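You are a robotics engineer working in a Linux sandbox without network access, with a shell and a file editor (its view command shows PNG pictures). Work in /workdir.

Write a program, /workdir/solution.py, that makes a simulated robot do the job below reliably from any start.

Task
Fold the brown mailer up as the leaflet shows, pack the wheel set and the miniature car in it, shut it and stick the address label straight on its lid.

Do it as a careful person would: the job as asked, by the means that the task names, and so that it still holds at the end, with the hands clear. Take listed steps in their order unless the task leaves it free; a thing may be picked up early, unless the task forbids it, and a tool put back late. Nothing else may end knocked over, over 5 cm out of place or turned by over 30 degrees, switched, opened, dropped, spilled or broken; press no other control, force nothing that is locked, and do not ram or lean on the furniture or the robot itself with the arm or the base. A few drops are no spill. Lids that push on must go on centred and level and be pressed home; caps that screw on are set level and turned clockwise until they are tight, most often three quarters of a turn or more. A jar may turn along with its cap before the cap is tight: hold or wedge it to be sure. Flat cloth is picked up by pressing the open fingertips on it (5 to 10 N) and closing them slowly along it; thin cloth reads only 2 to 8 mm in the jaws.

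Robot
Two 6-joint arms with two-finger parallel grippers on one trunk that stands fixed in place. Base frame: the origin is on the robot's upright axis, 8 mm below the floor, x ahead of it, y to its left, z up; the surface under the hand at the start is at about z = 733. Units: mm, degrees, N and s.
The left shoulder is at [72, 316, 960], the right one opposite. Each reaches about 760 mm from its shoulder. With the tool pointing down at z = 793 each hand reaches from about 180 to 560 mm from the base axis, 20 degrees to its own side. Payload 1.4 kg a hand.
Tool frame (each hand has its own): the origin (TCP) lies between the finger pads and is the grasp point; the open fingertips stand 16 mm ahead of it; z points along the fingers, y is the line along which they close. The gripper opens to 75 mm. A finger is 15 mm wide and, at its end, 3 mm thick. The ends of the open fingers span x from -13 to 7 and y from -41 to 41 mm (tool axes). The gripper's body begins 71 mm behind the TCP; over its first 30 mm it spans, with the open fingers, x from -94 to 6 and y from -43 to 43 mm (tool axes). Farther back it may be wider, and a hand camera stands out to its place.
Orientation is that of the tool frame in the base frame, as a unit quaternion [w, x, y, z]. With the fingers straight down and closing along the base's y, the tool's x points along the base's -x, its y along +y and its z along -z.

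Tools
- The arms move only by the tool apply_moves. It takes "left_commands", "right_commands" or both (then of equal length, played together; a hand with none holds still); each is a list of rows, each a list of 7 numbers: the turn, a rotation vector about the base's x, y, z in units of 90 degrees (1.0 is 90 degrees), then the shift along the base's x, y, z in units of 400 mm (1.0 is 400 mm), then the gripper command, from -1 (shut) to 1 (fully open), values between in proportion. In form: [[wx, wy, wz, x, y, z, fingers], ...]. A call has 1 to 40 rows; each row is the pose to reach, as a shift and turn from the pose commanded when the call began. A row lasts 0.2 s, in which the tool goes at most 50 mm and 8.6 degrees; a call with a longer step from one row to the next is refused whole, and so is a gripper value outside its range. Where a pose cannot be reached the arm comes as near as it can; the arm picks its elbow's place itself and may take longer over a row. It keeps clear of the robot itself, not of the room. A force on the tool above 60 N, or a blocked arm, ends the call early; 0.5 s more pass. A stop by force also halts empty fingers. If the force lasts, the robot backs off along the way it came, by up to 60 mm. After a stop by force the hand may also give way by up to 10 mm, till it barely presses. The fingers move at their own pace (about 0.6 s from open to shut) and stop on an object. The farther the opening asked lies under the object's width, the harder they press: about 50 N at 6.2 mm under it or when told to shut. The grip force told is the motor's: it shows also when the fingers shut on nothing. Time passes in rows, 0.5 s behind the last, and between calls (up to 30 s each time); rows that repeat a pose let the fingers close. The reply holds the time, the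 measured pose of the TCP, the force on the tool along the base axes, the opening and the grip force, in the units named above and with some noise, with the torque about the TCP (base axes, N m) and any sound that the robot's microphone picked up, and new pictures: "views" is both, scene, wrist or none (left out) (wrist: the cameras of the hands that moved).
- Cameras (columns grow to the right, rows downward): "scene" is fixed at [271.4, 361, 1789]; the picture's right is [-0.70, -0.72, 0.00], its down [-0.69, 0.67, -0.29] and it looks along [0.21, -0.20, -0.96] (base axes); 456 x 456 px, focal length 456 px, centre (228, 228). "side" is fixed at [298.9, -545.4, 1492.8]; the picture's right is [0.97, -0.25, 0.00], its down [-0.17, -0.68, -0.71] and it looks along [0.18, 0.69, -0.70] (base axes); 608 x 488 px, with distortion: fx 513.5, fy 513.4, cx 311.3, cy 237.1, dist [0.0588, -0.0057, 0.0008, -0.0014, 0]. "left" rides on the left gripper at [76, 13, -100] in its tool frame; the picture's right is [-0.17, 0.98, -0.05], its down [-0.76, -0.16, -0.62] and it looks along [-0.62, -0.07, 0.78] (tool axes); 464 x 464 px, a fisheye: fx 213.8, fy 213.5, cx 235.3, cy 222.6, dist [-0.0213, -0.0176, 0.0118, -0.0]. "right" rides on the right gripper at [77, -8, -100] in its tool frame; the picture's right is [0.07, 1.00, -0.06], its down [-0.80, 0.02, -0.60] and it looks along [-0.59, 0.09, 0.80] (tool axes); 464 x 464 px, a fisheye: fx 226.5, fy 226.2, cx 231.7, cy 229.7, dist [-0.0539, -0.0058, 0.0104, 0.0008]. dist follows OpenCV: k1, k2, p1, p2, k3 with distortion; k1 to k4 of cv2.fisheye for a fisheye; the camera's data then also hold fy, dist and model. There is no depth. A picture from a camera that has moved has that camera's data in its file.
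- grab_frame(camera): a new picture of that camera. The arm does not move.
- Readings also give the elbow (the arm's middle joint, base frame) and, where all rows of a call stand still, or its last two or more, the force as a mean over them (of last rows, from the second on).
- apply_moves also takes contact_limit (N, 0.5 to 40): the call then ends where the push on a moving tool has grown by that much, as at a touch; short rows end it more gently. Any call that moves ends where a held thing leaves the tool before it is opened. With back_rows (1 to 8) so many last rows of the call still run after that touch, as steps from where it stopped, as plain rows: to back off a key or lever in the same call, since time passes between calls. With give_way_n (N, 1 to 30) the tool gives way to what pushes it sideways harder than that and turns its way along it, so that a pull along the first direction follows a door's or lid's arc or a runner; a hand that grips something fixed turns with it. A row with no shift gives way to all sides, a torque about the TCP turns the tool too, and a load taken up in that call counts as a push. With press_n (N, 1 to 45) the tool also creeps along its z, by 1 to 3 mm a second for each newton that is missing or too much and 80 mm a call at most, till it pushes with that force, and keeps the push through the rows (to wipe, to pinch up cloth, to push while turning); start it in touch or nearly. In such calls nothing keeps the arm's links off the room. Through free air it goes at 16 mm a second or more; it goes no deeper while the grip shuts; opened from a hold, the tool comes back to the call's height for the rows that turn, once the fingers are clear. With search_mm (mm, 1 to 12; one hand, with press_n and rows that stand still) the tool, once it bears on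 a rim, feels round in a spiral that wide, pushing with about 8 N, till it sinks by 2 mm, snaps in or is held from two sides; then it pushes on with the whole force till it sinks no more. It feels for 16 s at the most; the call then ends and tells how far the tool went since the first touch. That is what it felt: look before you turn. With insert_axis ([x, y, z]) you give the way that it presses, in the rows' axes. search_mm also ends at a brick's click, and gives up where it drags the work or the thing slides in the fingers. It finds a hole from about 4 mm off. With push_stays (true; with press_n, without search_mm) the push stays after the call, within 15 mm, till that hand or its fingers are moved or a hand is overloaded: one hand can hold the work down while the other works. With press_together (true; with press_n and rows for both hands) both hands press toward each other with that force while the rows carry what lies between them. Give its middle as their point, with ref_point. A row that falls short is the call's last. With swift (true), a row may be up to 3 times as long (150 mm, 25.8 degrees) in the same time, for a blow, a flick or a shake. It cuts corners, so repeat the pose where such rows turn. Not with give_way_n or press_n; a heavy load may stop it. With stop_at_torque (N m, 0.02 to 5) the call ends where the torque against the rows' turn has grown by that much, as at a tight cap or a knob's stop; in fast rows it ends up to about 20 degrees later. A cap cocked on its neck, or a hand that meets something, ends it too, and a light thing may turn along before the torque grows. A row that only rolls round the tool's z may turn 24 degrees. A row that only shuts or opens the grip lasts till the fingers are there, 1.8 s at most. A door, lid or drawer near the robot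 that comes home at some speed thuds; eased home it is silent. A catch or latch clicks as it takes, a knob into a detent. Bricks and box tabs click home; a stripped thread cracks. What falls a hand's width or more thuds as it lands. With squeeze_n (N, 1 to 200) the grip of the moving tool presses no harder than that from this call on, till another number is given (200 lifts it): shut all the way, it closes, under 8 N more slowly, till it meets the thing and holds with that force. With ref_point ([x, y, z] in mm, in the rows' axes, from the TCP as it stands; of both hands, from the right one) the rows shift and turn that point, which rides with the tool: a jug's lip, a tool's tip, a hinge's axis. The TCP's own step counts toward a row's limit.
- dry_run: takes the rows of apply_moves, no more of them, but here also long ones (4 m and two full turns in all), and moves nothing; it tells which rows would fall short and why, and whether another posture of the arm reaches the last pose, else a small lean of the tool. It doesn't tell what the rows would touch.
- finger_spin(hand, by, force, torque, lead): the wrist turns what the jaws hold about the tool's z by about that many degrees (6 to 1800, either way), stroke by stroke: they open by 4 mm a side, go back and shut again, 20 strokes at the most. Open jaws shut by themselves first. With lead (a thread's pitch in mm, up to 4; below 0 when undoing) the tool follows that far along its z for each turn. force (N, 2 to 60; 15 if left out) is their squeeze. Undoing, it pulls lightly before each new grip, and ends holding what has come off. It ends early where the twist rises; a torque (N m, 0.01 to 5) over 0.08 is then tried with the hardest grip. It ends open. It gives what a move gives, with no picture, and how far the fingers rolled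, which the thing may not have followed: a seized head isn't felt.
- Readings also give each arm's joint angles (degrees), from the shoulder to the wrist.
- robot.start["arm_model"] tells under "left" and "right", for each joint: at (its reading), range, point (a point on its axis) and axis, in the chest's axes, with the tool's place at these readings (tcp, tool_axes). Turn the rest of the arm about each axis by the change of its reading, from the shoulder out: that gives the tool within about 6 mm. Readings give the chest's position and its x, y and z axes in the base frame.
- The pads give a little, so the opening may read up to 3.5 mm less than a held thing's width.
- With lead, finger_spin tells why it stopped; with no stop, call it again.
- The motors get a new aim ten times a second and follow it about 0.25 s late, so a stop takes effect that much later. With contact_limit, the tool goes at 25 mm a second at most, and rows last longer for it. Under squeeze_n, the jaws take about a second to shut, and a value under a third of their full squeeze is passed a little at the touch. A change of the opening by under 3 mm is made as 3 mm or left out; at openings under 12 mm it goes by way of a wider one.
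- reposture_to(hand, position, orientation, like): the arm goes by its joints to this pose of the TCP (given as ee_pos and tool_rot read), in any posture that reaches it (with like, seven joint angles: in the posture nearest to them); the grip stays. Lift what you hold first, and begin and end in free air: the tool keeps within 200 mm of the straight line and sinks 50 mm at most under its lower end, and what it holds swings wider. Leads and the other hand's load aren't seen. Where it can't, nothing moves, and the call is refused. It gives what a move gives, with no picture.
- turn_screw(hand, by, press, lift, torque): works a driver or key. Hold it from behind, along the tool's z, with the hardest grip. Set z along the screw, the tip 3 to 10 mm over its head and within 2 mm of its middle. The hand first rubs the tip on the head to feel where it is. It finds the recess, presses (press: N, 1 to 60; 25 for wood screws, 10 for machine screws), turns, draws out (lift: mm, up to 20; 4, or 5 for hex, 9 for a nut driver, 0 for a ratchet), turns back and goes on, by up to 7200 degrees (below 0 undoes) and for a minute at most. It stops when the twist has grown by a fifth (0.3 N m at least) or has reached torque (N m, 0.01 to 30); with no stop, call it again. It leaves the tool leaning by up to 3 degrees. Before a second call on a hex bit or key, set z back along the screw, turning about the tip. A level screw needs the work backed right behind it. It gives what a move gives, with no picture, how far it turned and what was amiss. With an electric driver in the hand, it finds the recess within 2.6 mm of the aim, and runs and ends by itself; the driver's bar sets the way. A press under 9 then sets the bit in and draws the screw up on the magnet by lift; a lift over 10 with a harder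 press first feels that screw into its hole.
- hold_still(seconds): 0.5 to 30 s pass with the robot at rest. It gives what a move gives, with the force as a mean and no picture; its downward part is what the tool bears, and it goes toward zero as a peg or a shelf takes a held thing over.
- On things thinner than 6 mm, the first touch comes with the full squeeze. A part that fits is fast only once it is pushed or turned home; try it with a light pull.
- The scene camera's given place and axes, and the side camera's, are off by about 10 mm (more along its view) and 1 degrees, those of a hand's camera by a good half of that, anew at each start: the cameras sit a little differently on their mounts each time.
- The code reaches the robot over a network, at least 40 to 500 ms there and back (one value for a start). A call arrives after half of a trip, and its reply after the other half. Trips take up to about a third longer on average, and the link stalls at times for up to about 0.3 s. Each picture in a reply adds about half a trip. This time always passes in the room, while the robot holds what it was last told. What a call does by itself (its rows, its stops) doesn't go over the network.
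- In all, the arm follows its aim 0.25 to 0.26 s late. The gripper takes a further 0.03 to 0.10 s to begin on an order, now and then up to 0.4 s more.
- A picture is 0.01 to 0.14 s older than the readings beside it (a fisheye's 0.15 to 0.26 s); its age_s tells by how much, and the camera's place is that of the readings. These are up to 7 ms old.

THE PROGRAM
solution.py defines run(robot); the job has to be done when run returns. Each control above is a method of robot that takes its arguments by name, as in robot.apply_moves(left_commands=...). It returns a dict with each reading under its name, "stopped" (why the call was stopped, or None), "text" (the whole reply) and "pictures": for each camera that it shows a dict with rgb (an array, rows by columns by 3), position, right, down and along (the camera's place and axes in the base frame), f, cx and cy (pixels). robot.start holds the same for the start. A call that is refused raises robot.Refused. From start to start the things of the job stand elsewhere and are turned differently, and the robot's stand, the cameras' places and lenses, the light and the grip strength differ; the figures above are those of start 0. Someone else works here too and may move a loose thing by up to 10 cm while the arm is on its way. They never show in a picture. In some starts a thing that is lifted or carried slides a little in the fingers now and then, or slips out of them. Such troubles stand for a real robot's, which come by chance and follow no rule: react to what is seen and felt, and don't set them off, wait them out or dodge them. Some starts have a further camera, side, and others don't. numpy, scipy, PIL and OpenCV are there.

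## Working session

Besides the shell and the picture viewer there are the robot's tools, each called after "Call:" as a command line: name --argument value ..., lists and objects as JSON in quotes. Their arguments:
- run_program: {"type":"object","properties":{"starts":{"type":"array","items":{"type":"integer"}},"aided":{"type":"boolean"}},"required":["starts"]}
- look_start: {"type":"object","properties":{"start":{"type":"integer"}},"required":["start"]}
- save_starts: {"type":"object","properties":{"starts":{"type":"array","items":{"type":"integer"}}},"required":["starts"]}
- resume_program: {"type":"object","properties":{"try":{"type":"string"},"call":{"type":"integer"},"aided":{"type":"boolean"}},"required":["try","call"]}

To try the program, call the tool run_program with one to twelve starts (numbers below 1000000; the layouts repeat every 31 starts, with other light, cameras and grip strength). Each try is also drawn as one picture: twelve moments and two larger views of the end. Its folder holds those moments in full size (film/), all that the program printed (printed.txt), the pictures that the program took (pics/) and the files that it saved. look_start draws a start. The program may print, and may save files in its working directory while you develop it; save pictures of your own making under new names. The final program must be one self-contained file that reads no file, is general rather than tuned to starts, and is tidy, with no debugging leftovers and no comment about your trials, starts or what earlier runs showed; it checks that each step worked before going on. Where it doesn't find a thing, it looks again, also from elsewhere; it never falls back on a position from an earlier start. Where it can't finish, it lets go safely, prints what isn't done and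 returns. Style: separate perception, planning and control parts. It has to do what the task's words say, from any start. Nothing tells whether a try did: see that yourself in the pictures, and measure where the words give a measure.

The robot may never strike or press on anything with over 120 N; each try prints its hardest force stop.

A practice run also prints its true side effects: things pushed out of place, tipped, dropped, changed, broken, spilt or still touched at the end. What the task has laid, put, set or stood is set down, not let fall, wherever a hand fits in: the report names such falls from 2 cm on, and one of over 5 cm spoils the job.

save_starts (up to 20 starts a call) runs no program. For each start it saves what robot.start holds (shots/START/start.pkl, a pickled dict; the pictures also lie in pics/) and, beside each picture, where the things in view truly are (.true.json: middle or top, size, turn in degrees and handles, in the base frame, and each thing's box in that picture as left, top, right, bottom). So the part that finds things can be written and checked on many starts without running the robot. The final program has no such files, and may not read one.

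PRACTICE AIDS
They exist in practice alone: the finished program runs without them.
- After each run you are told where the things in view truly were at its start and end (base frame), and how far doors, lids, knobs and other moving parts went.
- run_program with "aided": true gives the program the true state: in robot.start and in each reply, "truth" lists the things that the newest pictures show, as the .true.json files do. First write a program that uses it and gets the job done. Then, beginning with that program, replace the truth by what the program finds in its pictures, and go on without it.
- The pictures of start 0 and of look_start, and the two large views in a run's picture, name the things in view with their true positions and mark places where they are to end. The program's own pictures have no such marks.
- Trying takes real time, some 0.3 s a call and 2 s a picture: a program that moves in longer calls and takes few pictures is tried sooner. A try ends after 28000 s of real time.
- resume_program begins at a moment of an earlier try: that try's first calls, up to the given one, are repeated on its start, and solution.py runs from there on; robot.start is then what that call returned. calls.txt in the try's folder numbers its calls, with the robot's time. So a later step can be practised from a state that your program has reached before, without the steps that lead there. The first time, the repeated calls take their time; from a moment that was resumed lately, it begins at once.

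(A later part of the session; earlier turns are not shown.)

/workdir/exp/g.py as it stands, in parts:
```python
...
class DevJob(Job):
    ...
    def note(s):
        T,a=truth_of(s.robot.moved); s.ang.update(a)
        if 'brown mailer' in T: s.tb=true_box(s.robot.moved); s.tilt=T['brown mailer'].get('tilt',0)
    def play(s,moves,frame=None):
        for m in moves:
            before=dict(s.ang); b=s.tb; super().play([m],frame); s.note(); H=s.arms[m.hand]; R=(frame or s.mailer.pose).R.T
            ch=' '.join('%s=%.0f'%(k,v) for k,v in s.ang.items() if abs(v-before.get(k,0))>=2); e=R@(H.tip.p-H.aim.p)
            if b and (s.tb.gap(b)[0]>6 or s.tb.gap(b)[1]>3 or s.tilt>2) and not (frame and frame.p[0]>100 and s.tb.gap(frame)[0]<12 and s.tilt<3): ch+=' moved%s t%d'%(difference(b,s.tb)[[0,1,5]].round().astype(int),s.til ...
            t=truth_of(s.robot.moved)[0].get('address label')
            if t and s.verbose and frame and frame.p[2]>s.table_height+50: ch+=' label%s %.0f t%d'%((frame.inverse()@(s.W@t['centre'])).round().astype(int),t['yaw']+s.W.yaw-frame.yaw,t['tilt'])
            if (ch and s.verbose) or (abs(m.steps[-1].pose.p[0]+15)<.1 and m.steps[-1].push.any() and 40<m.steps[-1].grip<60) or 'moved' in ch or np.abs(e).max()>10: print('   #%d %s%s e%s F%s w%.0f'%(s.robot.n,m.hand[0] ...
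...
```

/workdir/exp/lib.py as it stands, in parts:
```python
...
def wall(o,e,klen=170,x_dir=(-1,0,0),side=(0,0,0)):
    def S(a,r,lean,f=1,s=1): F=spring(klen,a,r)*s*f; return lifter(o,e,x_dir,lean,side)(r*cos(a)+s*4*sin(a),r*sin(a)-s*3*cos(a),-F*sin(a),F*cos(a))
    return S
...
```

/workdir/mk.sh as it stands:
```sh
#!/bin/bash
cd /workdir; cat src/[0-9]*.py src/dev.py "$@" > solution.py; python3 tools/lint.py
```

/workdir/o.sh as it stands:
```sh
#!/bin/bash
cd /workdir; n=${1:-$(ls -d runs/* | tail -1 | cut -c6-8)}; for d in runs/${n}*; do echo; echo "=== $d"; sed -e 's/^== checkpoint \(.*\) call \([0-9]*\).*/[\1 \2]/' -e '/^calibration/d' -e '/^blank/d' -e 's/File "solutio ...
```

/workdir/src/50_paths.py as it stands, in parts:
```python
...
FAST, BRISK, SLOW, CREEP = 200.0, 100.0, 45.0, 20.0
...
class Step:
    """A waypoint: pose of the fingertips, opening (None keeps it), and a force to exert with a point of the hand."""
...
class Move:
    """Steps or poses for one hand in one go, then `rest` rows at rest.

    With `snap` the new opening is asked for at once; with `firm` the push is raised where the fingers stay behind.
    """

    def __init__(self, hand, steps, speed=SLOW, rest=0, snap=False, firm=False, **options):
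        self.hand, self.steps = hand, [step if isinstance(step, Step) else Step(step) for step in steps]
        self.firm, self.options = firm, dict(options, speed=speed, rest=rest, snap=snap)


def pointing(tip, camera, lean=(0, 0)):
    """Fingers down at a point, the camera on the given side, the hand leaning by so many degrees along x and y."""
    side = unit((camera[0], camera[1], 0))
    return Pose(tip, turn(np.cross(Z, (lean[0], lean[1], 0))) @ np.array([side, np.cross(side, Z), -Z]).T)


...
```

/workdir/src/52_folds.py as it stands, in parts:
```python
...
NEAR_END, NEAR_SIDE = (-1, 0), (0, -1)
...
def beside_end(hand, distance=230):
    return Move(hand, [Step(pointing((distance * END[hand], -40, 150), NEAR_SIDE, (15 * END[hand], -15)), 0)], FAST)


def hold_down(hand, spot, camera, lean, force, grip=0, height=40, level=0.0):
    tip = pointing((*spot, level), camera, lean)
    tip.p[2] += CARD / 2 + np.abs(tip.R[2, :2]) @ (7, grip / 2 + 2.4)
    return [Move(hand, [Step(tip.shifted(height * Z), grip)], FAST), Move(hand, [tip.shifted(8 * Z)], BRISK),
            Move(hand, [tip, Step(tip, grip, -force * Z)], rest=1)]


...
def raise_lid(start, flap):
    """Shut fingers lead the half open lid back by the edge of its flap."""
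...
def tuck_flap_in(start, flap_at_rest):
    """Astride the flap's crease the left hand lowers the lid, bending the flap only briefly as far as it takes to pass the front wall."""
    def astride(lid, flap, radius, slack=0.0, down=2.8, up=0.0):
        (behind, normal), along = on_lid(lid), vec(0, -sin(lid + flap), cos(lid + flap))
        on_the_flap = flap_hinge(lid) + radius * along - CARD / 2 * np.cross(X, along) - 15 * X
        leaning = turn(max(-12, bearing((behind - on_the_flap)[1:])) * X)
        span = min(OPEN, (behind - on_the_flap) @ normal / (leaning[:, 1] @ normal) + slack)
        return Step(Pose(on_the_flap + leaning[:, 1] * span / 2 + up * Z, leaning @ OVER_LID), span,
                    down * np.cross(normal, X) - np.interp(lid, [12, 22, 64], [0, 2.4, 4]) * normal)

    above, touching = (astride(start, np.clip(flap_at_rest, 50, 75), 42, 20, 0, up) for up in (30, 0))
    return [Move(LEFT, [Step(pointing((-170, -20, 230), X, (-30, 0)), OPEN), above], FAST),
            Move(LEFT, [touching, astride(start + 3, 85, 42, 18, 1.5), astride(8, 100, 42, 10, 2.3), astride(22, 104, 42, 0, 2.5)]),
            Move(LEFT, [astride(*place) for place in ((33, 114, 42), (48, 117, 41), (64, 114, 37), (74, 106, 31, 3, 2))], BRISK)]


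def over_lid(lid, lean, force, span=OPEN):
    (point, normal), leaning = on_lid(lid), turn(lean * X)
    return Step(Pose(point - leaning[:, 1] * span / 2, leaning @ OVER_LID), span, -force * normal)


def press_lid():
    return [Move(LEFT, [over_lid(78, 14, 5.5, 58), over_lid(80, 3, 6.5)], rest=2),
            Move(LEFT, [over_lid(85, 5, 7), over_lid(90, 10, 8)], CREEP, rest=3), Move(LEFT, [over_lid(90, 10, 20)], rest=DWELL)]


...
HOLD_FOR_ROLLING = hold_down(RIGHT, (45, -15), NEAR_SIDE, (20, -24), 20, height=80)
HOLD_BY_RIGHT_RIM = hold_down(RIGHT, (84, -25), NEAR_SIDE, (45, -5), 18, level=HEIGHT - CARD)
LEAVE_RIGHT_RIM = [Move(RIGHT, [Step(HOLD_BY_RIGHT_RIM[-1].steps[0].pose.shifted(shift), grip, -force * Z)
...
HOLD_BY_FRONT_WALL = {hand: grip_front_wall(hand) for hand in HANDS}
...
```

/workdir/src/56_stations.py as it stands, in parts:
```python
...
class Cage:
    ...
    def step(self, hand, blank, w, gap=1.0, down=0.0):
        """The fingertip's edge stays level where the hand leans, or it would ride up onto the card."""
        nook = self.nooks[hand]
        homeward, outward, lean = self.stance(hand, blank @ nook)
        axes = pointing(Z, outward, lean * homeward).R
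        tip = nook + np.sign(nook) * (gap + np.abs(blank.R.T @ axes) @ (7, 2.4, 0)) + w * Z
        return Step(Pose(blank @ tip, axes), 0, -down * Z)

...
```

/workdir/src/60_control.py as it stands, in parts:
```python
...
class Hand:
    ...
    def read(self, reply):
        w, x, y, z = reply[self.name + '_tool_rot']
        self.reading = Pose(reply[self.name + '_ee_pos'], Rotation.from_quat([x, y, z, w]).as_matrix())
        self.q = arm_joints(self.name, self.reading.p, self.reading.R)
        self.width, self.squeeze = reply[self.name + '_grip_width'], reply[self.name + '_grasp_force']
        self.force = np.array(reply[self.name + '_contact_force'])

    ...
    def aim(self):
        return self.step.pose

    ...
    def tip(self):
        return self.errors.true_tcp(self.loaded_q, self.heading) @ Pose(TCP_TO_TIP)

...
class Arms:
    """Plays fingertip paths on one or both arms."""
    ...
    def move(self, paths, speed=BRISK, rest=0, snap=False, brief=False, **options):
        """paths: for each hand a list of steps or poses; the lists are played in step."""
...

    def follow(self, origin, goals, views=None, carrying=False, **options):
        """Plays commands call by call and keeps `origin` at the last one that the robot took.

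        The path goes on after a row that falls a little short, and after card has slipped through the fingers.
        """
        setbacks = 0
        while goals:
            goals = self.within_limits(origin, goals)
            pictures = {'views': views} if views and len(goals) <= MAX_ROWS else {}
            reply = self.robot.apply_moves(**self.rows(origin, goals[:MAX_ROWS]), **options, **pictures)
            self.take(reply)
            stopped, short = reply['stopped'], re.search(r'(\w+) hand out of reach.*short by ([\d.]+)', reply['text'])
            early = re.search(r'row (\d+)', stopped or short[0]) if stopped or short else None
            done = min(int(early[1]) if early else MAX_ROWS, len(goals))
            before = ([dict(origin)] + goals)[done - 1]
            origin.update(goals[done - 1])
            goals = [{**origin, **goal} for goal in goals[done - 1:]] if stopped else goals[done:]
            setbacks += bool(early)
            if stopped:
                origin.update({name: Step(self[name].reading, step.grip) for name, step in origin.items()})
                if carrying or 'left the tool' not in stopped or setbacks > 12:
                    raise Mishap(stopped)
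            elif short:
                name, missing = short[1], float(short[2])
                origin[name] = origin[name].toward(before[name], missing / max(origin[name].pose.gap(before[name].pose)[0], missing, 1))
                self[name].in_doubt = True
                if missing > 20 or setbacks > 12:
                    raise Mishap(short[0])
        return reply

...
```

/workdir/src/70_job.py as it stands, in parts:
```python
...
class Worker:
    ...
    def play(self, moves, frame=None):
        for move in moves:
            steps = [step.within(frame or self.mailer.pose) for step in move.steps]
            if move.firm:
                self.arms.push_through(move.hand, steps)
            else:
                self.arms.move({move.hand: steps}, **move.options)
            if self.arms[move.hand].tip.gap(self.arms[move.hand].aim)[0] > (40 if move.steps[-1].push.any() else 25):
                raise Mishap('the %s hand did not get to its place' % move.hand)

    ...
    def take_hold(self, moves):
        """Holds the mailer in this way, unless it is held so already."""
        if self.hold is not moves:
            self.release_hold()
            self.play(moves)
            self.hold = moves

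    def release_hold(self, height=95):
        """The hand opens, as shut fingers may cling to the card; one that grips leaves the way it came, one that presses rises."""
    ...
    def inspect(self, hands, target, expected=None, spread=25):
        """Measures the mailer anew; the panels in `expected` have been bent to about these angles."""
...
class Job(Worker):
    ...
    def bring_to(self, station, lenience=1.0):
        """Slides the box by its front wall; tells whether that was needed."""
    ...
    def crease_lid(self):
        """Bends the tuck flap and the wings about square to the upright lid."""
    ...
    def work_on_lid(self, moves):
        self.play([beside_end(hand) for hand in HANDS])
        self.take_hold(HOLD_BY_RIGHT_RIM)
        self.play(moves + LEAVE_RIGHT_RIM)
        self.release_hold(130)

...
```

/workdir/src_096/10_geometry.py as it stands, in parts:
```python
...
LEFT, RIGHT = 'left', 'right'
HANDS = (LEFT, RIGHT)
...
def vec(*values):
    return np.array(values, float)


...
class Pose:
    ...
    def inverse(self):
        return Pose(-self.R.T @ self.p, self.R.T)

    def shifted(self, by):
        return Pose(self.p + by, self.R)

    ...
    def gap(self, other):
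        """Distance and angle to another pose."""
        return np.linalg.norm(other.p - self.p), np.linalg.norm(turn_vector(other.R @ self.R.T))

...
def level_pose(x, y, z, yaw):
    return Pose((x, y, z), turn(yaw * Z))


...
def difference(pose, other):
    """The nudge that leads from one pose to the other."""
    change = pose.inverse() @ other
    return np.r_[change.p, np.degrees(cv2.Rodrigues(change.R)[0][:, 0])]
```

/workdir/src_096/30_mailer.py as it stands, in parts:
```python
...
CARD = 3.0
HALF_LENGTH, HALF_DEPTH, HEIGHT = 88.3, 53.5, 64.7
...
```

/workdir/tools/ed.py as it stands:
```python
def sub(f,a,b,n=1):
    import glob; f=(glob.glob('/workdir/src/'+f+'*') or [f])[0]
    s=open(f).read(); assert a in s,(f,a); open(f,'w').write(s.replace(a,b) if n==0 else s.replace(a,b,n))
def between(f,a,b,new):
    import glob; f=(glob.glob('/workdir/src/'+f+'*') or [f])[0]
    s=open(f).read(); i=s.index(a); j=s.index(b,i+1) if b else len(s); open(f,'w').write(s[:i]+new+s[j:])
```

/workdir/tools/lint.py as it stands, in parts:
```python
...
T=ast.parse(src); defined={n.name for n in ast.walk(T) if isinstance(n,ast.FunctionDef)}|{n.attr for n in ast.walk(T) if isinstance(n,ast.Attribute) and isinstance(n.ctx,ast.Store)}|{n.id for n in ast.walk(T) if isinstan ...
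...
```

```bash
cd /workdir && cat > exp/w2.py <<'E'
LAST='shut'
def shut(s):
    s.bring_to('closing')
    s.play([beside_end(hand) for hand in HANDS])
    s.take_hold(HOLD_BY_FRONT_WALL[LEFT]); R=s.arms[RIGHT]
    for lean,u,force in [((60,-5),80,18),((60,-5),82,18),((60,-5),86,18),((60,-5),88,18),((60,0),84,22),((60,-5),84,22),((70,-5),83,22),((45,-5),84,14),((45,-5),80,18),((45,-5),84,18),((45,-5),87,18),((60,-5),80,26),((60,0),84,26),((70,-5),83,26)]:
        s.note(); b=s.W@s.tb; b=level_pose(b.p[0],b.p[1],s.table_height,b.yaw)
        H=hold_down(RIGHT,(u,-25),NEAR_SIDE,lean,force,level=HEIGHT-CARD)
        st=lambda: '%s F%s'%((b.inverse()@R.tip.p).round(1),(-b.R.T@R.force).round().astype(int))
        mv=lambda *d: s.arms.move({RIGHT:[b@tip.shifted(x) for x in d]},SLOW,rest=2)
        s.play(H+[Move(RIGHT,H[-1].steps[-1:],rest=15)],b); a=st(); tip=H[-1].steps[0].pose
        mv((0,0,0),(10,0,14)); c=st(); s.note()
        print(lean,u,force,'lean err %.0f'%R.tip.gap(R.aim)[1],a,'|',c,'t',s.tilt)
        if R.tip.gap(R.aim)[0]>6:
            for way in ((0,-45,2),(-40,0,10),(0,45,2)):
                mv((1,0,2),way); print('   slid',way,st()); mv(vec(*way)+(0,0,20)); print('   up',st())
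                if R.tip.gap(R.aim)[0]<6: break
            else: break
    s.release_hold()
DevJob.shut=shut
E
./mk.sh exp/g.py exp/w2.py
```

```text
(no output)
```

Call:
resume_program --try "107_start91" --call 369 --aided true

```text
start 91: the program ran to its end; ended at 1450 s after 155 calls; force stops 0; side effects: none; picture: runs/110_start91/film.png
truly, at the start (base frame, mm): brown mailer middle [428.0, 20.0, 720.0], turned 118.0 degrees; wheel set middle [550.0, 220.0, 727.0], turned -86.0 degrees; brown mailer inside top [424.0, 18.0, 722.0], turned 118.0 degrees; miniature car middle [306.0, 269.0, 729.0], turned 83.0 degrees; address label middle [289.0, -434.0, 794.0], turned -103.0 degrees; brown mailer left lid wing middle [326.0, -147.0, 720.0], turned to 0.0 degrees (shut 90.0, open 0.0); brown mailer lid middle [279.0, -59.0, 720.0], turned to -0.0 degrees (shut 90.0, open 0.0); brown mailer back wall middle [353.0, -20.0, 720.0], turned to -0.0 degrees (shut 90.0, open 0.0); brown mailer left back ear middle [405.0, -115.0, 720.0], turned to 0.0 degrees (shut 90.0, open 0.0); brown mailer tuck flap middle [209.0, -96.0, 720.0], turned to -0.0 degrees (shut 90.0, open 0.0); brown mailer right lid wing middle [232.0, 29.0, 720.0], turned to 0.0 degrees (shut 90.0, open 0.0); brown mailer left outer wall middle [484.0, -86.0, 720.0], turned to -0.0 degrees (shut 90.0, open 0.0); brown mailer right back ear middle [303.0, 77.0, 720.0], turned to 0.0 degrees (shut 90.0, open 0.0); brown mailer left wall top middle [501.0, -116.0, 720.0], turned to 0.0 degrees (shut 90.0, open 0.0); brown mailer left inner wall middle [517.0, -147.0, 720.0], turned to 0.0 degrees (shut 90.0, open 0.0); brown mailer right wall top middle [355.0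, 157.0, 720.0], turned to 0.0 degrees (shut 90.0, open 0.0)
truly, at the end (base frame, mm): brown mailer middle [418.0, 98.0, 720.0], turned -92.0 degrees; wheel set middle [413.0, 77.0, 730.0], turned -3.0 degrees; brown mailer inside top [422.0, 98.0, 722.0], turned -92.0 degrees; miniature car middle [414.0, 137.0, 732.0], turned 176.0 degrees; address label middle [289.0, -434.0, 794.0], turned -103.0 degrees; label feeder middle [331.0, -444.0, 756.0], turned -103.0 degrees; lemon jelly jar middle [290.0, -751.0, 751.0], turned -61.0 degrees; grape jelly jar middle [379.0, -755.0, 751.0], turned -112.0 degrees; peach jelly jar middle [472.0, -699.0, 751.0], turned -78.0 degrees; brown mailer left wall top middle [421.0, 183.0, 783.0], turned to 89.7 degrees (shut 90.0, open 0.0); cherry jelly jar middle [286.0, -836.0, 751.0], turned -95.0 degrees; brown mailer left lid wing middle [452.0, 171.0, 835.0], turned to 95.8 degrees (shut 90.0, open 0.0); brown mailer left outer wall middle [421.0, 187.0, 752.0], turned to 89.6 degrees (shut 90.0, open 0.0); brown mailer left inner wall middle [421.0, 179.0, 752.0], turned to 89.7 degrees (shut 90.0, open 0.0); mint jelly jar middle [376.0, -840.0, 751.0], turned -44.0 degrees; jelly jar lid middle [469.0, -778.0, 725.0], turned -92.0 degrees
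truly, parts that move: brown mailer left lid wing turns from 90 (shut) to 0 (open) degrees: 0 at the start, 0 to 95.9 on the way, 95.8 at the end; brown mailer lid turns from 90 (shut) to 0 (open) degrees: -0 at the start, -3 to -0 on the way, -0.5 at the end; brown mailer back wall turns from 90 (shut) to 0 (open) degrees: -0 at the start, -0 to 89.9 on the way, 89.8 at the end; brown mailer left back ear turns from 90 (shut) to 0 (open) degrees: 0 at the start, 0 to 0 on the way, 0 at the end; brown mailer tuck flap turns from 90 (shut) to 0 (open) degrees: -0 at the start, -0 to 66 on the way, 65.9 at the end; brown mailer right lid wing turns from 90 (shut) to 0 (open) degrees: 0 at the start, 0 to 111.7 on the way, 95.4 at the end; brown mailer left outer wall turns from 90 (shut) to 0 (open) degrees: -0 at the start, -0 to 89.6 on the way, 89.6 at the end; brown mailer right back ear turns from 90 (shut) to 0 (open) degrees: 0 at the start, 0 to 0 on the way, 0 at the end
```

```bash
cd /workdir && cat runs/110_start91/out.txt
```

```text
resumed crease_lid 107_start91 0.00
   #378 l[ -90 -100  102] e[ 1  0 -1] F[-1 -1  2] w40  moved[-96 -24  -1] t0
(60, -5) 80 18 lean err 0 [ 78.8 -23.5  67.4] F[ -1   1 -21] | [ 90.3 -25.9  77.9] F[ 1 -1  2] t 0
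(60, -5) 82 18 lean err 0 [ 81.4 -24.3  67.9] F[ -2   0 -20] | [ 91.5 -25.9  78.6] F[ 2 -1  1] t 0
(60, -5) 86 18 lean err 0 [ 85.1 -25.1  68.2] F[ -1   2 -20] | [ 95.8 -26.2  78.7] F[0 0 1] t 0
(60, -5) 88 18 lean err 0 [ 87.2 -22.7  66.7] F[ -2   0 -20] | [ 98.3 -25.6  78.2] F[0 0 0] t 0
(60, 0) 84 22 lean err 0 [ 83.8 -24.7  67.9] F[ -2   1 -25] | [ 94.1 -26.4  77.4] F[ 0 -1  0] t 0
(60, -5) 84 22 lean err 1 [ 84.1 -26.2  67.4] F[ -4   3 -26] | [ 91.5 -27.8  71.5] F[3 0 4] t 1
   slid (0, -45, 2) [ 87.8 -38.8  67.5] F[-1 -6  2]
   up [ 92.3 -46.1  72.7] F[ 1 -6  6]
   slid (-40, 0, 10) [ 45.5 -25.1  74.7] F[0 1 0]
   up [ 46.3 -26.6  90.8] F[ 0 -1  2]
(70, -5) 83 22 lean err 0 [ 83.3 -25.3  66.9] F[ -1   2 -25] | [ 92.7 -25.6  79.3] F[0 0 1] t 0
(45, -5) 84 14 lean err 1 [ 83.6 -24.5  68.1] F[ -1   1 -17] | [ 95.2 -27.2  76.8] F[ 1 -1  1] t 0
(45, -5) 80 18 lean err 1 [ 80.8 -24.4  67.3] F[ -3   2 -21] | [ 87.6 -24.7  72.7] F[ 4 -1  4] t 2
   slid (0, -45, 2) [ 83.3 -35.5  67.1] F[ 2 -6  4]
   up [ 88.7 -41.5  74.2] F[ 1 -5  7]
   slid (-40, 0, 10) [ 64.1 -17.7  66.7] F[-9  0 -4]
   up [ 42.1 -23.7  92.5] F[0 0 1]
(45, -5) 84 18 lean err 0 [ 86.  -26.2  66.9] F[ -2   1 -20] | [ 94.6 -26.1  78.7] F[ 1 -1  0] t 0
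Backing off: the right hand did not get to its place
(60, -5) 80 18 lean err 0 [ 78.4 -24.   67.3] F[ -2   1 -20] | [ 90.  -26.1  79.5] F[ 0 -1  0] t 0
(60, -5) 82 18 lean err 0 [ 81.7 -23.7  68. ] F[ -1   1 -21] | [ 93.  -25.9  78.5] F[ 1 -1  0] t 0
(60, -5) 86 18 lean err 0 [ 86.3 -24.6  68.2] F[ -1   1 -19] | [ 96.3 -25.9  78.8] F[ 0 -1  1] t 0
Backing off: the right hand did not get to its place
(60, -5) 80 18 lean err 0 [ 79.4 -23.1  67.3] F[  0   1 -20] | [ 90.3 -25.5  79.8] F[ 1 -1  1] t 0
(60, -5) 82 18 lean err 0 [ 81.5 -23.   67.7] F[ -2   0 -19] | [ 92.8 -25.6  78. ] F[ 1 -1  1] t 0
(60, -5) 86 18 lean err 0 [ 85.3 -23.5  68.2] F[  0   0 -20] | [ 95.7 -26.2  78.5] F[ 1 -1  1] t 0
Backing off: the right hand did not get to its place
File "solution.py", line 2613, in run | File "solution.py", line 2447, in do | File "solution.py", line 1894, in tries | <run_path>.Failure: the arms were stopped again and again
```

```bash
cd /workdir && cat tools/ed.py && sed -n '/^def workloads/,/^def /p' src/56_stations.py && grep -n "tuck_flap_in\|press_lid\|LEAVE_RIGHT_RIM" src/*.py
```

```text
def sub(f,a,b,n=1):
    import glob; f=(glob.glob('/workdir/src/'+f+'*') or [f])[0]
    s=open(f).read(); assert a in s,(f,a); open(f,'w').write(s.replace(a,b) if n==0 else s.replace(a,b,n))
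def between(f,a,b,new):
    import glob; f=(glob.glob('/workdir/src/'+f+'*') or [f])[0]
    s=open(f).read(); i=s.index(a); j=s.index(b,i+1) if b else len(s); open(f,'w').write(s[:i]+new+s[j:])
def workloads(pinch):
    rolled = {hand: dict.fromkeys(held_by_tabs(hand), 90) for hand in HANDS}

    def end_wall(hand):
        return (prise(hand, 'inner') + fold_ear(hand, 'back') + fold_ear(hand, 'front') + roll_end_wall(hand, True)
                + square_end_wall(hand) + press_end_wall(hand, 44))

    walls = (prise(LEFT, 'flap') + prise(RIGHT, 'front') + HOLD_FOR_LID + take_flap() + swing_lid() + set_back_wall(1)
             + HOLD_FOR_FRONT_WALL + set_front_wall(1) + GRIP_FOR_TURNING)
    packing = [packing_pose(u, Grasp(Block(Pose(), (75, 50, 20)), 0, PACKING_LEAN)) for u in PACKING_PLACES.values()]
    packing = ([Move(LEFT, packing)] + crease_flap(0, 0)
               + [move for hand in HANDS for move in HOLD_BY_FRONT_WALL[hand] + crease_wing(hand)])
    label = [Move(move.hand, [step.within(LABEL_PLACE) for step in move.steps]) for move in pinch.lay() + PIN_LABEL + pinch.leave()[:2]]
    box = {**rolled[LEFT], **rolled[RIGHT]}
    return {'long walls': Workload(walls, [{}], 400, 0, CROSSWISE),
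            LEFT: Workload(GRIP_FOR_TURNING + HOLD_FOR_EARS + HOLD_FOR_ROLLING + end_wall(LEFT) + draw_walls_in(LEFT), [WALLS_UP], 420, 0, FACING),
            RIGHT: Workload(HOLD_BY_LEFT_WALL + end_wall(RIGHT), [rolled[LEFT]], 420, 20, FACING),
            'packing': Workload(packing, [box], 420, 20, FACING),
            'closing': Workload(GRIP_FOR_TURNING + HOLD_BY_RIGHT_RIM + tuck_flap_in(0, 65) + press_lid() + label, [box], 440, 20, FACING)}


def plan_stations(loads, table):
src/52_folds.py:282:def tuck_flap_in(start, flap_at_rest):
src/52_folds.py:303:def press_lid():
src/52_folds.py:319:LEAVE_RIGHT_RIM = [Move(RIGHT, [Step(HOLD_BY_RIGHT_RIM[-1].steps[0].pose.shifted(shift), grip, -force * Z)
src/56_stations.py:70:            'closing': Workload(GRIP_FOR_TURNING + HOLD_BY_RIGHT_RIM + tuck_flap_in(0, 65) + press_lid() + label, [box], 440, 20, FACING)}
src/70_job.py:548:                    self.work_on_lid(tuck_flap_in(self.mailer.lid_lean, self.mailer.angles['flap']) + press_lid())
src/70_job.py:550:                    self.play([beside_end(RIGHT), Move(LEFT, [Step(Pose((-15, -35, 130), OVER_LID), 56)], FAST)] + press_lid())
src/70_job.py:559:        self.play(moves + LEAVE_RIGHT_RIM)
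```

```bash
cd /workdir && cp -r src src_107 && python - <<'E'
exec(open('tools/ed.py').read())
sub('52_','def tuck_flap_in(start, flap_at_rest):','def tuck_flap_in(start, flap_at_rest, bent=113):')
sub('52_','bending the flap only briefly as far as it takes to pass the front wall.','bending the flap just as far as it takes to pass the front wall.')
between('52_',"            Move(LEFT, [touching, astride(start + 3","def over_lid","""            Move(LEFT, [touching, astride(start + 3, 85, 42, 18, 1.5), astride(8, 100, 42, 10, 2.3)]),
            Move(LEFT, [astride(*place) for place in ((18, 104, 42, 2), (27, bent - 3, 42), (36, bent, 42), (45, bent, 42),
                                                      (55, bent, 41), (64, bent, 37), (72, 108, 27, 3, 2))], steered=4)]


""")
sub('52_',"[over_lid(78, 14, 5.5, 58), over_lid(80, 3, 6.5)]","[over_lid(77, 9, 5, 54), over_lid(80, 2, 6, 62), over_lid(82, 3, 6.5)]")
between('52_',"HOLD_BY_RIGHT_RIM =","HOLD_BY_LEFT_WALL","""HOLD_BY_RIGHT_RIM = hold_down(RIGHT, (83, -25), NEAR_SIDE, (64, 0), 17, level=HEIGHT - CARD)
LEAVE_RIGHT_RIM = [Move(RIGHT, [HOLD_BY_RIGHT_RIM[-1].steps[0].pose.shifted(shift) for shift in ((0, 0, 0), (10, 0, 14), (35, 0, 35))])]
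""")
between('50_','    With `snap` the new','def pointing','''    With `snap` the new opening is asked for at once; with `firm` the push is raised where the fingers stay behind;
    after each of the first `steered` steps it is corrected by how far they are off their path.
    """

    def __init__(self, hand, steps, speed=SLOW, rest=0, snap=False, firm=False, steered=0, **options):
        self.hand, self.steps = hand, [step if isinstance(step, Step) else Step(step) for step in steps]
        self.firm, self.steered, self.options = firm, steered, dict(options, speed=speed, rest=rest, snap=snap)


''')
sub('60_','    def follow(self','''    def steer_through(self, name, steps, checked):
        extra = np.zeros(3)
        for stretch in [[step] for step in steps[:checked]] + [steps[checked:]]:
            self.move({name: [Step(step.pose, step.grip, step.push + extra) for step in stretch]}, BRISK)
            extra = np.clip(extra + 0.25 * (self[name].aim.p - self[name].tip.p), -5, 5)

    def follow(self''')
sub('70_','''            else:
                self.arms.move({move.hand: steps}, **move.options)''','''            elif move.steered:
                self.arms.steer_through(move.hand, steps, move.steered)
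            else:
                self.arms.move({move.hand: steps}, **move.options)''')
sub('70_',"tuck_flap_in(self.mailer.lid_lean, self.mailer.angles['flap']) +","tuck_flap_in(self.mailer.lid_lean, self.mailer.angles['flap'], 113 + 4 * attempt) +")
E
cat > exp/w.py <<'E'
LAST='shut'
_mv=Arms.move
def _move(a,paths,*k,**kw):
    r=_mv(a,paths,*k,**kw); s=CUR[0]
    if s and LEFT in paths and a[LEFT].step.push.any():
        s.note(); b=s.mailer.pose; H=a[LEFT]; f=b.inverse()@(H.tip@(0,H.width/2,0))
        print('#%d'%s.robot.n,'e%s F%s w%.0f d%.1f'%((b.R.T@(H.tip.p-H.aim.p)).round().astype(int),(b.R.T@H.step.push).round(1),H.width,np.hypot(f[1]-52,f[2]-64.7)),(-b.R.T@H.force).round().astype(int),difference(b,s.W@s.tb)[[0,1,5]].round().astype(int),'t',s.tilt,'lid',s.ang.get('lid'),'flap',s.ang.get('flap'))
    return r
Arms.move=_move; CUR=[None]
def shut(s):
    s.bring_to('closing'); CUR[0]=s; Job.shut(s)
DevJob.shut=shut
E
./mk.sh exp/g.py exp/w.py
```

```text
(no output)
```

Call:
resume_program --try "107_start66" --call 391 --aided true

```text
start 66: the program ran to its end; ended at 1146 s after 32 calls; force stops 0; side effects: none; picture: runs/111_start66/film.png
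truly, at the start (base frame, mm): brown mailer middle [443.0, -83.0, 720.0], turned 84.0 degrees; wheel set middle [380.0, 141.0, 727.0], turned -25.0 degrees; brown mailer inside top [439.0, -83.0, 722.0], turned 84.0 degrees; miniature car middle [541.0, 326.0, 728.0], turned 157.0 degrees; address label middle [382.0, -356.0, 794.0], turned -125.0 degrees; brown mailer left lid wing middle [264.0, -165.0, 720.0], turned to 0.0 degrees (shut 90.0, open 0.0); brown mailer left back ear middle [348.0, -182.0, 720.0], turned to 0.0 degrees (shut 90.0, open 0.0); brown mailer lid middle [275.0, -65.0, 720.0], turned to -0.0 degrees (shut 90.0, open 0.0); brown mailer back wall middle [358.0, -74.0, 720.0], turned to -0.0 degrees (shut 90.0, open 0.0); brown mailer left outer wall middle [430.0, -203.0, 720.0], turned to -0.0 degrees (shut 90.0, open 0.0); brown mailer tuck flap middle [196.0, -56.0, 720.0], turned to -0.0 degrees (shut 90.0, open 0.0); brown mailer right lid wing middle [286.0, 35.0, 720.0], turned to 0.0 degrees (shut 90.0, open 0.0); brown mailer left wall top middle [426.0, -237.0, 720.0], turned to 0.0 degrees (shut 90.0, open 0.0); brown mailer left inner wall middle [422.0, -271.0, 720.0], turned to 0.0 degrees (shut 90.0, open 0.0); brown mailer right back ear middle [372.0, 34.0, 720.0], turned to 0.0 degrees (shut 90.0, open 0.0); brown mailer left front ear middle [514.0, -200.0, 720.0], turned to -0.0 degrees (shut 90.0, open 0.0)
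truly, at the end (base frame, mm): brown mailer middle [420.0, 94.0, 720.0], turned -91.0 degrees; wheel set middle [418.0, 72.0, 730.0], turned -3.0 degrees; address label middle [382.0, -356.0, 794.0], turned -125.0 degrees; brown mailer left wall top middle [421.0, 179.0, 783.0], turned to 90.1 degrees (shut 90.0, open 0.0); brown mailer right wall top middle [419.0, 9.0, 783.0], turned to 90.2 degrees (shut 90.0, open 0.0); brown mailer left outer wall middle [421.0, 182.0, 752.0], turned to 89.6 degrees (shut 90.0, open 0.0); brown mailer right outer wall middle [419.0, 5.0, 752.0], turned to 89.6 degrees (shut 90.0, open 0.0); brown mailer left lid wing middle [423.0, 169.0, 758.0], turned to 94.8 degrees (shut 90.0, open 0.0); brown mailer right lid wing middle [421.0, 18.0, 758.0], turned to 94.0 degrees (shut 90.0, open 0.0); brown mailer left inner wall middle [421.0, 175.0, 752.0], turned to 89.2 degrees (shut 90.0, open 0.0); brown mailer right inner wall middle [419.0, 12.0, 752.0], turned to 89.2 degrees (shut 90.0, open 0.0); brown mailer left back ear middle [451.0, 179.0, 750.0], turned to 89.5 degrees (shut 90.0, open 0.0); brown mailer right back ear middle [449.0, 9.0, 750.0], turned to 90.1 degrees (shut 90.0, open 0.0); brown mailer left front ear middle [391.0, 179.0, 751.0], turned to 89.5 degrees (shut 90.0, open 0.0); brown mailer right front ear middle [389.0, 9.0, 751.0], turned to 90.0 degrees (shut 90.0, open 0.0); brown mailer lid middle [421.0, 94.0, 781.0], turned to 91.4 degrees (shut 90.0, open 0.0)
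truly, parts that move: brown mailer left lid wing turns from 90 (shut) to 0 (open) degrees: 0 at the start, -7.1 to 162.6 on the way, 94.8 at the end; brown mailer left back ear turns from 90 (shut) to 0 (open) degrees: 0 at the start, -49.8 to 169.3 on the way, 89.5 at the end; brown mailer lid turns from 90 (shut) to 0 (open) degrees: -0 at the start, -23.4 to 91.4 on the way, 91.4 at the end; brown mailer back wall turns from 90 (shut) to 0 (open) degrees: -0 at the start, -0 to 152.5 on the way, 91.1 at the end; brown mailer left outer wall turns from 90 (shut) to 0 (open) degrees: -0 at the start, -0.1 to 90.7 on the way, 89.6 at the end; brown mailer tuck flap turns from 90 (shut) to 0 (open) degrees: -0 at the start, -56.1 to 122.6 on the way, 88.2 at the end; brown mailer right lid wing turns from 90 (shut) to 0 (open) degrees: 0 at the start, -1.4 to 161.1 on the way, 94 at the end; brown mailer left wall top turns from 90 (shut) to 0 (open) degrees: 0 at the start, -0.6 to 92.1 on the way, 90.1 at the end
```

```bash
cd /workdir && ./o.sh
```

```text
=== runs/111_start66
resumed crease_lid 107_start66 0.00
 #400 l[-90 -100 102] e[0 0 -1] F[-1 -1 2] w40 moved[-91 -28 -2] t0
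#408 e[-1 -1 -2] F[0. 0.3 -2.3] w56 d104.0 [-1 -2 -2] [0 1 0] t 0 lid 9.1 flap 101.8
 #408 l[-15 26 150] e[-1 -1 -2] F[-1 -2 -2] w56 lid=9 flap=102
#409 e[-2 -1 -2] F[-0. -0.5 -3.1] w51 d101.6 [-1 -1 -2] [0 1 0] t 0 lid 16.5 flap 106.5
#410 e[-2 3 6] F[0.5 -0.8 -3.2] w51 d98.6 [0 -3 -5] [0 1 0] t 0 lid 20.4 flap 110.4
#411 e[-3 -7 -3] F[1. -1.3 -5. ] w51 d100.7 [1 3 -4] [-1 0 0] t 0 lid 41.5 flap 106.0
#412 e[-2 -6 -3] F[1.6 0.7 -4.7] w51 d100.7 [2 0 -5] [-1 0 0] t 0 lid 50.3 flap 105.5
#413 e[1 9 5] F[2.1 3.2 -4.1] w50 d89.8 [1 2 -3] [-1 0 0] t 0 lid 59.3 flap 122.6
 #413 l[-15 -23 77] e[1 9 5] F[1 2 -3] w50 lid=59 flap=123
#414 e[0 10 -3] F[-0. -0.9 -6.4] w75 d120.6 [0 -3 -3] [-1 0 0] t 0 lid 80.8 flap 97.9
 #414 l[-15 -42 72] e[0 10 -3] F[0 -3 -3] w75 lid=81 flap=98
#415 e[-1 11 -2] F[0. -0. -8.] w75 d120.9 [-1 -2 -5] [-1 0 0] t 0 lid 90.2 flap 89.5
 #415 l[-15 -42 60] e[-1 11 -2] F[-1 -2 -5] w75 lid=90 flap=90
#416 e[-3 10 -5] F[-0. -0. -20.] w75 d122.0 [-1 -1 -15] [-1 0 0] t 0 lid 91.4 flap 88.2
[shut 423]
```

```bash
cd /workdir && python - <<'E'
exec(open('tools/ed.py').read())
between('60_','    def steer_through','    def follow(self','''    def steer_through(self, name, steps, checked):
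        lead = np.zeros(3)
        for stretch in [[step] for step in steps[:checked]] + [steps[checked:]]:
            self.move({name: [Step(step.pose.shifted(lead), step.grip, step.push) for step in stretch]}, BRISK)
            lead = np.clip(lead + 0.8 * (stretch[-1].pose.p - self[name].tip.p), -15, 15)

''')
sub('50_','it is corrected by how far they are off their path','the aim is corrected by how far they are off their path')
sub('52_','(55, bent, 41), (64, bent, 37)','(55, bent + 3, 41), (64, bent + 1, 37)')
E
cat >> exp/w.py <<'E'
def shut(s):
    s.bring_to('closing'); CUR[0]=s
    for k in range(2):
        T=tuck_flap_in(s.mailer.lid_lean, s.mailer.angles['flap']); back=T[-1].steps[:5][::-1]+T[1].steps[::-1]+T[0].steps[::-1]; T[-1].steps=T[-1].steps[:5]
        s.play([beside_end(hand) for hand in HANDS]); s.take_hold(HOLD_BY_RIGHT_RIM); s.play(T); CUR[0]=None
        s.play([Move(LEFT,[Step(x.pose,x.grip) for x in back])]+LEAVE_RIGHT_RIM); s.release_hold(130); print(s.inspect(HANDS,(0,0,60),{'lid':10,'flap':65})['flap'],s.mailer.lid_lean); CUR[0]=s
        if s.mailer.lid_lean>15: CUR[0]=None; s.work_on_lid(raise_lid(s.mailer.lid_lean, s.mailer.angles['flap'])); s.crease_lid(); CUR[0]=s
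    Job.shut(s)
DevJob.shut=shut
E
./mk.sh exp/g.py exp/w.py
```

```text
(no output)
```

Call:
resume_program --try "107_start66" --call 391 --aided true

```text
start 66: the program ran to its end; ended at 1324 s after 99 calls; force stops 0; side effects: none; picture: runs/112_start66/film.png
truly, at the start (base frame, mm): brown mailer middle [443.0, -83.0, 720.0], turned 84.0 degrees; wheel set middle [380.0, 141.0, 727.0], turned -25.0 degrees; brown mailer inside top [439.0, -83.0, 722.0], turned 84.0 degrees; miniature car middle [541.0, 326.0, 728.0], turned 157.0 degrees; address label middle [382.0, -356.0, 794.0], turned -125.0 degrees; brown mailer left lid wing middle [264.0, -165.0, 720.0], turned to 0.0 degrees (shut 90.0, open 0.0); brown mailer left back ear middle [348.0, -182.0, 720.0], turned to 0.0 degrees (shut 90.0, open 0.0); brown mailer lid middle [275.0, -65.0, 720.0], turned to -0.0 degrees (shut 90.0, open 0.0); brown mailer back wall middle [358.0, -74.0, 720.0], turned to -0.0 degrees (shut 90.0, open 0.0); brown mailer left outer wall middle [430.0, -203.0, 720.0], turned to -0.0 degrees (shut 90.0, open 0.0); brown mailer tuck flap middle [196.0, -56.0, 720.0], turned to -0.0 degrees (shut 90.0, open 0.0); brown mailer right lid wing middle [286.0, 35.0, 720.0], turned to 0.0 degrees (shut 90.0, open 0.0); brown mailer left wall top middle [426.0, -237.0, 720.0], turned to 0.0 degrees (shut 90.0, open 0.0); brown mailer left inner wall middle [422.0, -271.0, 720.0], turned to 0.0 degrees (shut 90.0, open 0.0); brown mailer right back ear middle [372.0, 34.0, 720.0], turned to 0.0 degrees (shut 90.0, open 0.0); brown mailer left front ear middle [514.0, -200.0, 720.0], turned to -0.0 degrees (shut 90.0, open 0.0)
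truly, at the end (base frame, mm): brown mailer middle [422.0, 92.0, 720.0], turned -91.0 degrees; wheel set middle [419.0, 71.0, 730.0], turned -2.0 degrees; brown mailer inside top [426.0, 92.0, 722.0], turned -91.0 degrees; miniature car middle [411.0, 130.0, 731.0], turned 179.0 degrees; address label middle [382.0, -356.0, 794.0], turned -125.0 degrees; brown mailer left wall top middle [423.0, 177.0, 783.0], turned to 90.0 degrees (shut 90.0, open 0.0); brown mailer right wall top middle [420.0, 7.0, 783.0], turned to 90.3 degrees (shut 90.0, open 0.0); brown mailer left outer wall middle [423.0, 180.0, 752.0], turned to 89.6 degrees (shut 90.0, open 0.0); brown mailer left lid wing middle [424.0, 167.0, 758.0], turned to 94.8 degrees (shut 90.0, open 0.0); brown mailer left inner wall middle [423.0, 173.0, 752.0], turned to 89.3 degrees (shut 90.0, open 0.0); brown mailer right outer wall middle [420.0, 3.0, 752.0], turned to 89.6 degrees (shut 90.0, open 0.0); brown mailer right lid wing middle [422.0, 16.0, 758.0], turned to 93.9 degrees (shut 90.0, open 0.0); brown mailer right inner wall middle [420.0, 11.0, 752.0], turned to 89.0 degrees (shut 90.0, open 0.0); brown mailer lid middle [422.0, 92.0, 781.0], turned to 91.5 degrees (shut 90.0, open 0.0); brown mailer back wall middle [474.0, 91.0, 752.0], turned to 91.1 degrees (shut 90.0, open 0.0); brown mailer tuck flap middle [371.0, 93.0, 751.0], turned to 88.1 degrees (shut 90.0, open 0.0)
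truly, parts that move: brown mailer left lid wing turns from 90 (shut) to 0 (open) degrees: 0 at the start, 0 to 94.8 on the way, 94.8 at the end; brown mailer left back ear turns from 90 (shut) to 0 (open) degrees: 0 at the start, 0 to 0 on the way, 0 at the end; brown mailer lid turns from 90 (shut) to 0 (open) degrees: -0 at the start, -24.9 to 91.5 on the way, 91.5 at the end; brown mailer back wall turns from 90 (shut) to 0 (open) degrees: -0 at the start, -0 to 91.2 on the way, 91.1 at the end; brown mailer left outer wall turns from 90 (shut) to 0 (open) degrees: -0 at the start, -0 to 89.6 on the way, 89.6 at the end; brown mailer tuck flap turns from 90 (shut) to 0 (open) degrees: -0 at the start, -0 to 117.2 on the way, 88.1 at the end; brown mailer right lid wing turns from 90 (shut) to 0 (open) degrees: 0 at the start, 0 to 94 on the way, 93.9 at the end; brown mailer left wall top turns from 90 (shut) to 0 (open) degrees: 0 at the start, 0 to 90.2 on the way, 90 at the end
```

```bash
cd /workdir && ./o.sh | grep -v 'l\[-15 '
```

```text
=== runs/112_start66
resumed crease_lid 107_start66 0.00
 #400 l[-90 -100 102] e[0 0 -1] F[-2 -1 1] w40 moved[-89 -27 -2] t0
#408 e[-1 -2 -3] F[-0. 0.3 -2.3] w55 d103.7 [0 -1 -1] [0 1 0] t 0 lid 9.1 flap 102.4
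#409 e[-1 -1 -1] F[0. -0.5 -3.1] w52 d102.5 [-1 -4 -4] [0 1 0] t 0 lid 16.9 flap 104.5
#410 e[-2 2 7] F[0. -1. -3.7] w52 d100.9 [0 -3 -5] [0 1 0] t 0 lid 22.0 flap 105.7
#411 e[-2 -1 3] F[0. -0.7 -4. ] w51 d96.6 [0 -1 -5] [-1 1 0] t 0 lid 39.0 flap 110.4
#412 e[-3 -3 0] F[0. -0.3 -4.3] w51 d96.8 [0 -1 -6] [-1 1 0] t 0 lid 48.6 flap 109.5
#413 e[-4 -4 -3] F[-0. 0.2 -4.6] w48 d94.7 [-1 -2 -4] [-1 1 0] t 0 lid 60.0 flap 112.1
68.55185091007269 21.902769414919504
#441 e[-1 -4 -3] F[-0. 0.3 -2.3] w55 d105.4 [-1 -1 -2] [0 0 0] t 0 lid 12.8 flap 98.8
#442 e[0 -5 -3] F[0. -0.5 -3.1] w52 d104.2 [0 -4 -3] [0 0 0] t 0 lid 23.3 flap 100.7
#443 e[-2 -7 1] F[0. -1. -3.7] w52 d102.1 [-2 -2 -4] [0 0 0] t 0 lid 29.5 flap 102.0
#444 e[-2 -8 -3] F[0. -0.7 -4. ] w49 d94.3 [1 -2 -4] [-1 0 0] t 0 lid 38.8 flap 115.5
#445 e[-3 -7 -6] F[0. -0.3 -4.3] w49 d93.5 [0 -1 -5] [-1 -1 0] t 0 lid 46.7 flap 116.0
#446 e[-5 -7 -8] F[-0. 0.2 -4.6] w49 d93.2 [-1 -1 -2] [-1 0 0] t 0 lid 57.0 flap 117.2
69.81786995922856 19.531362206137246
#475 e[-3 -3 -4] F[-0. 0.3 -2.3] w57 d104.8 [0 -2 -1] [-1 0 0] t 0 lid 12.4 flap 99.7
#476 e[-4 -6 -6] F[0. -0.5 -3.1] w50 d102.5 [0 -1 -2] [-1 0 0] t 0 lid 23.7 flap 103.5
#477 e[-6 -7 -3] F[0. -1. -3.7] w51 d100.1 [-1 -3 -4] [-1 0 0] t 0 lid 28.1 flap 106.3
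#478 e[-7 -10 -2] F[0. -0.7 -4. ] w51 d99.4 [1 -1 -4] [-1 0 0] t 0 lid 38.0 flap 106.5
#479 e[-9 -12 -6] F[0. -0.3 -4.3] w51 d97.7 [0 -1 -5] [-1 0 0] t 0 lid 49.6 flap 109.3
#480 e[-9 -13 -10] F[-0. 0.7 -4.4] w50 d99.8 [3 5 -6] [-1 0 0] t 0 lid 76.3 flap 104.6
#481 e[-3 6 -5] F[0. -0.9 -6.4] w75 d125.3 [-1 -4 -3] [-1 0 0] t 0 lid 85.3 flap 94.1
#482 e[-3 5 -2] F[-0. -0. -8.] w75 d126.3 [-1 -1 -6] [-1 0 0] t 0 lid 91.4 flap 88.2
#483 e[-4 5 -4] F[0. -0. -20.] w75 d126.8 [0 0 -16] [-1 0 0] t 0 lid 91.4 flap 88.2
[shut 490]
```

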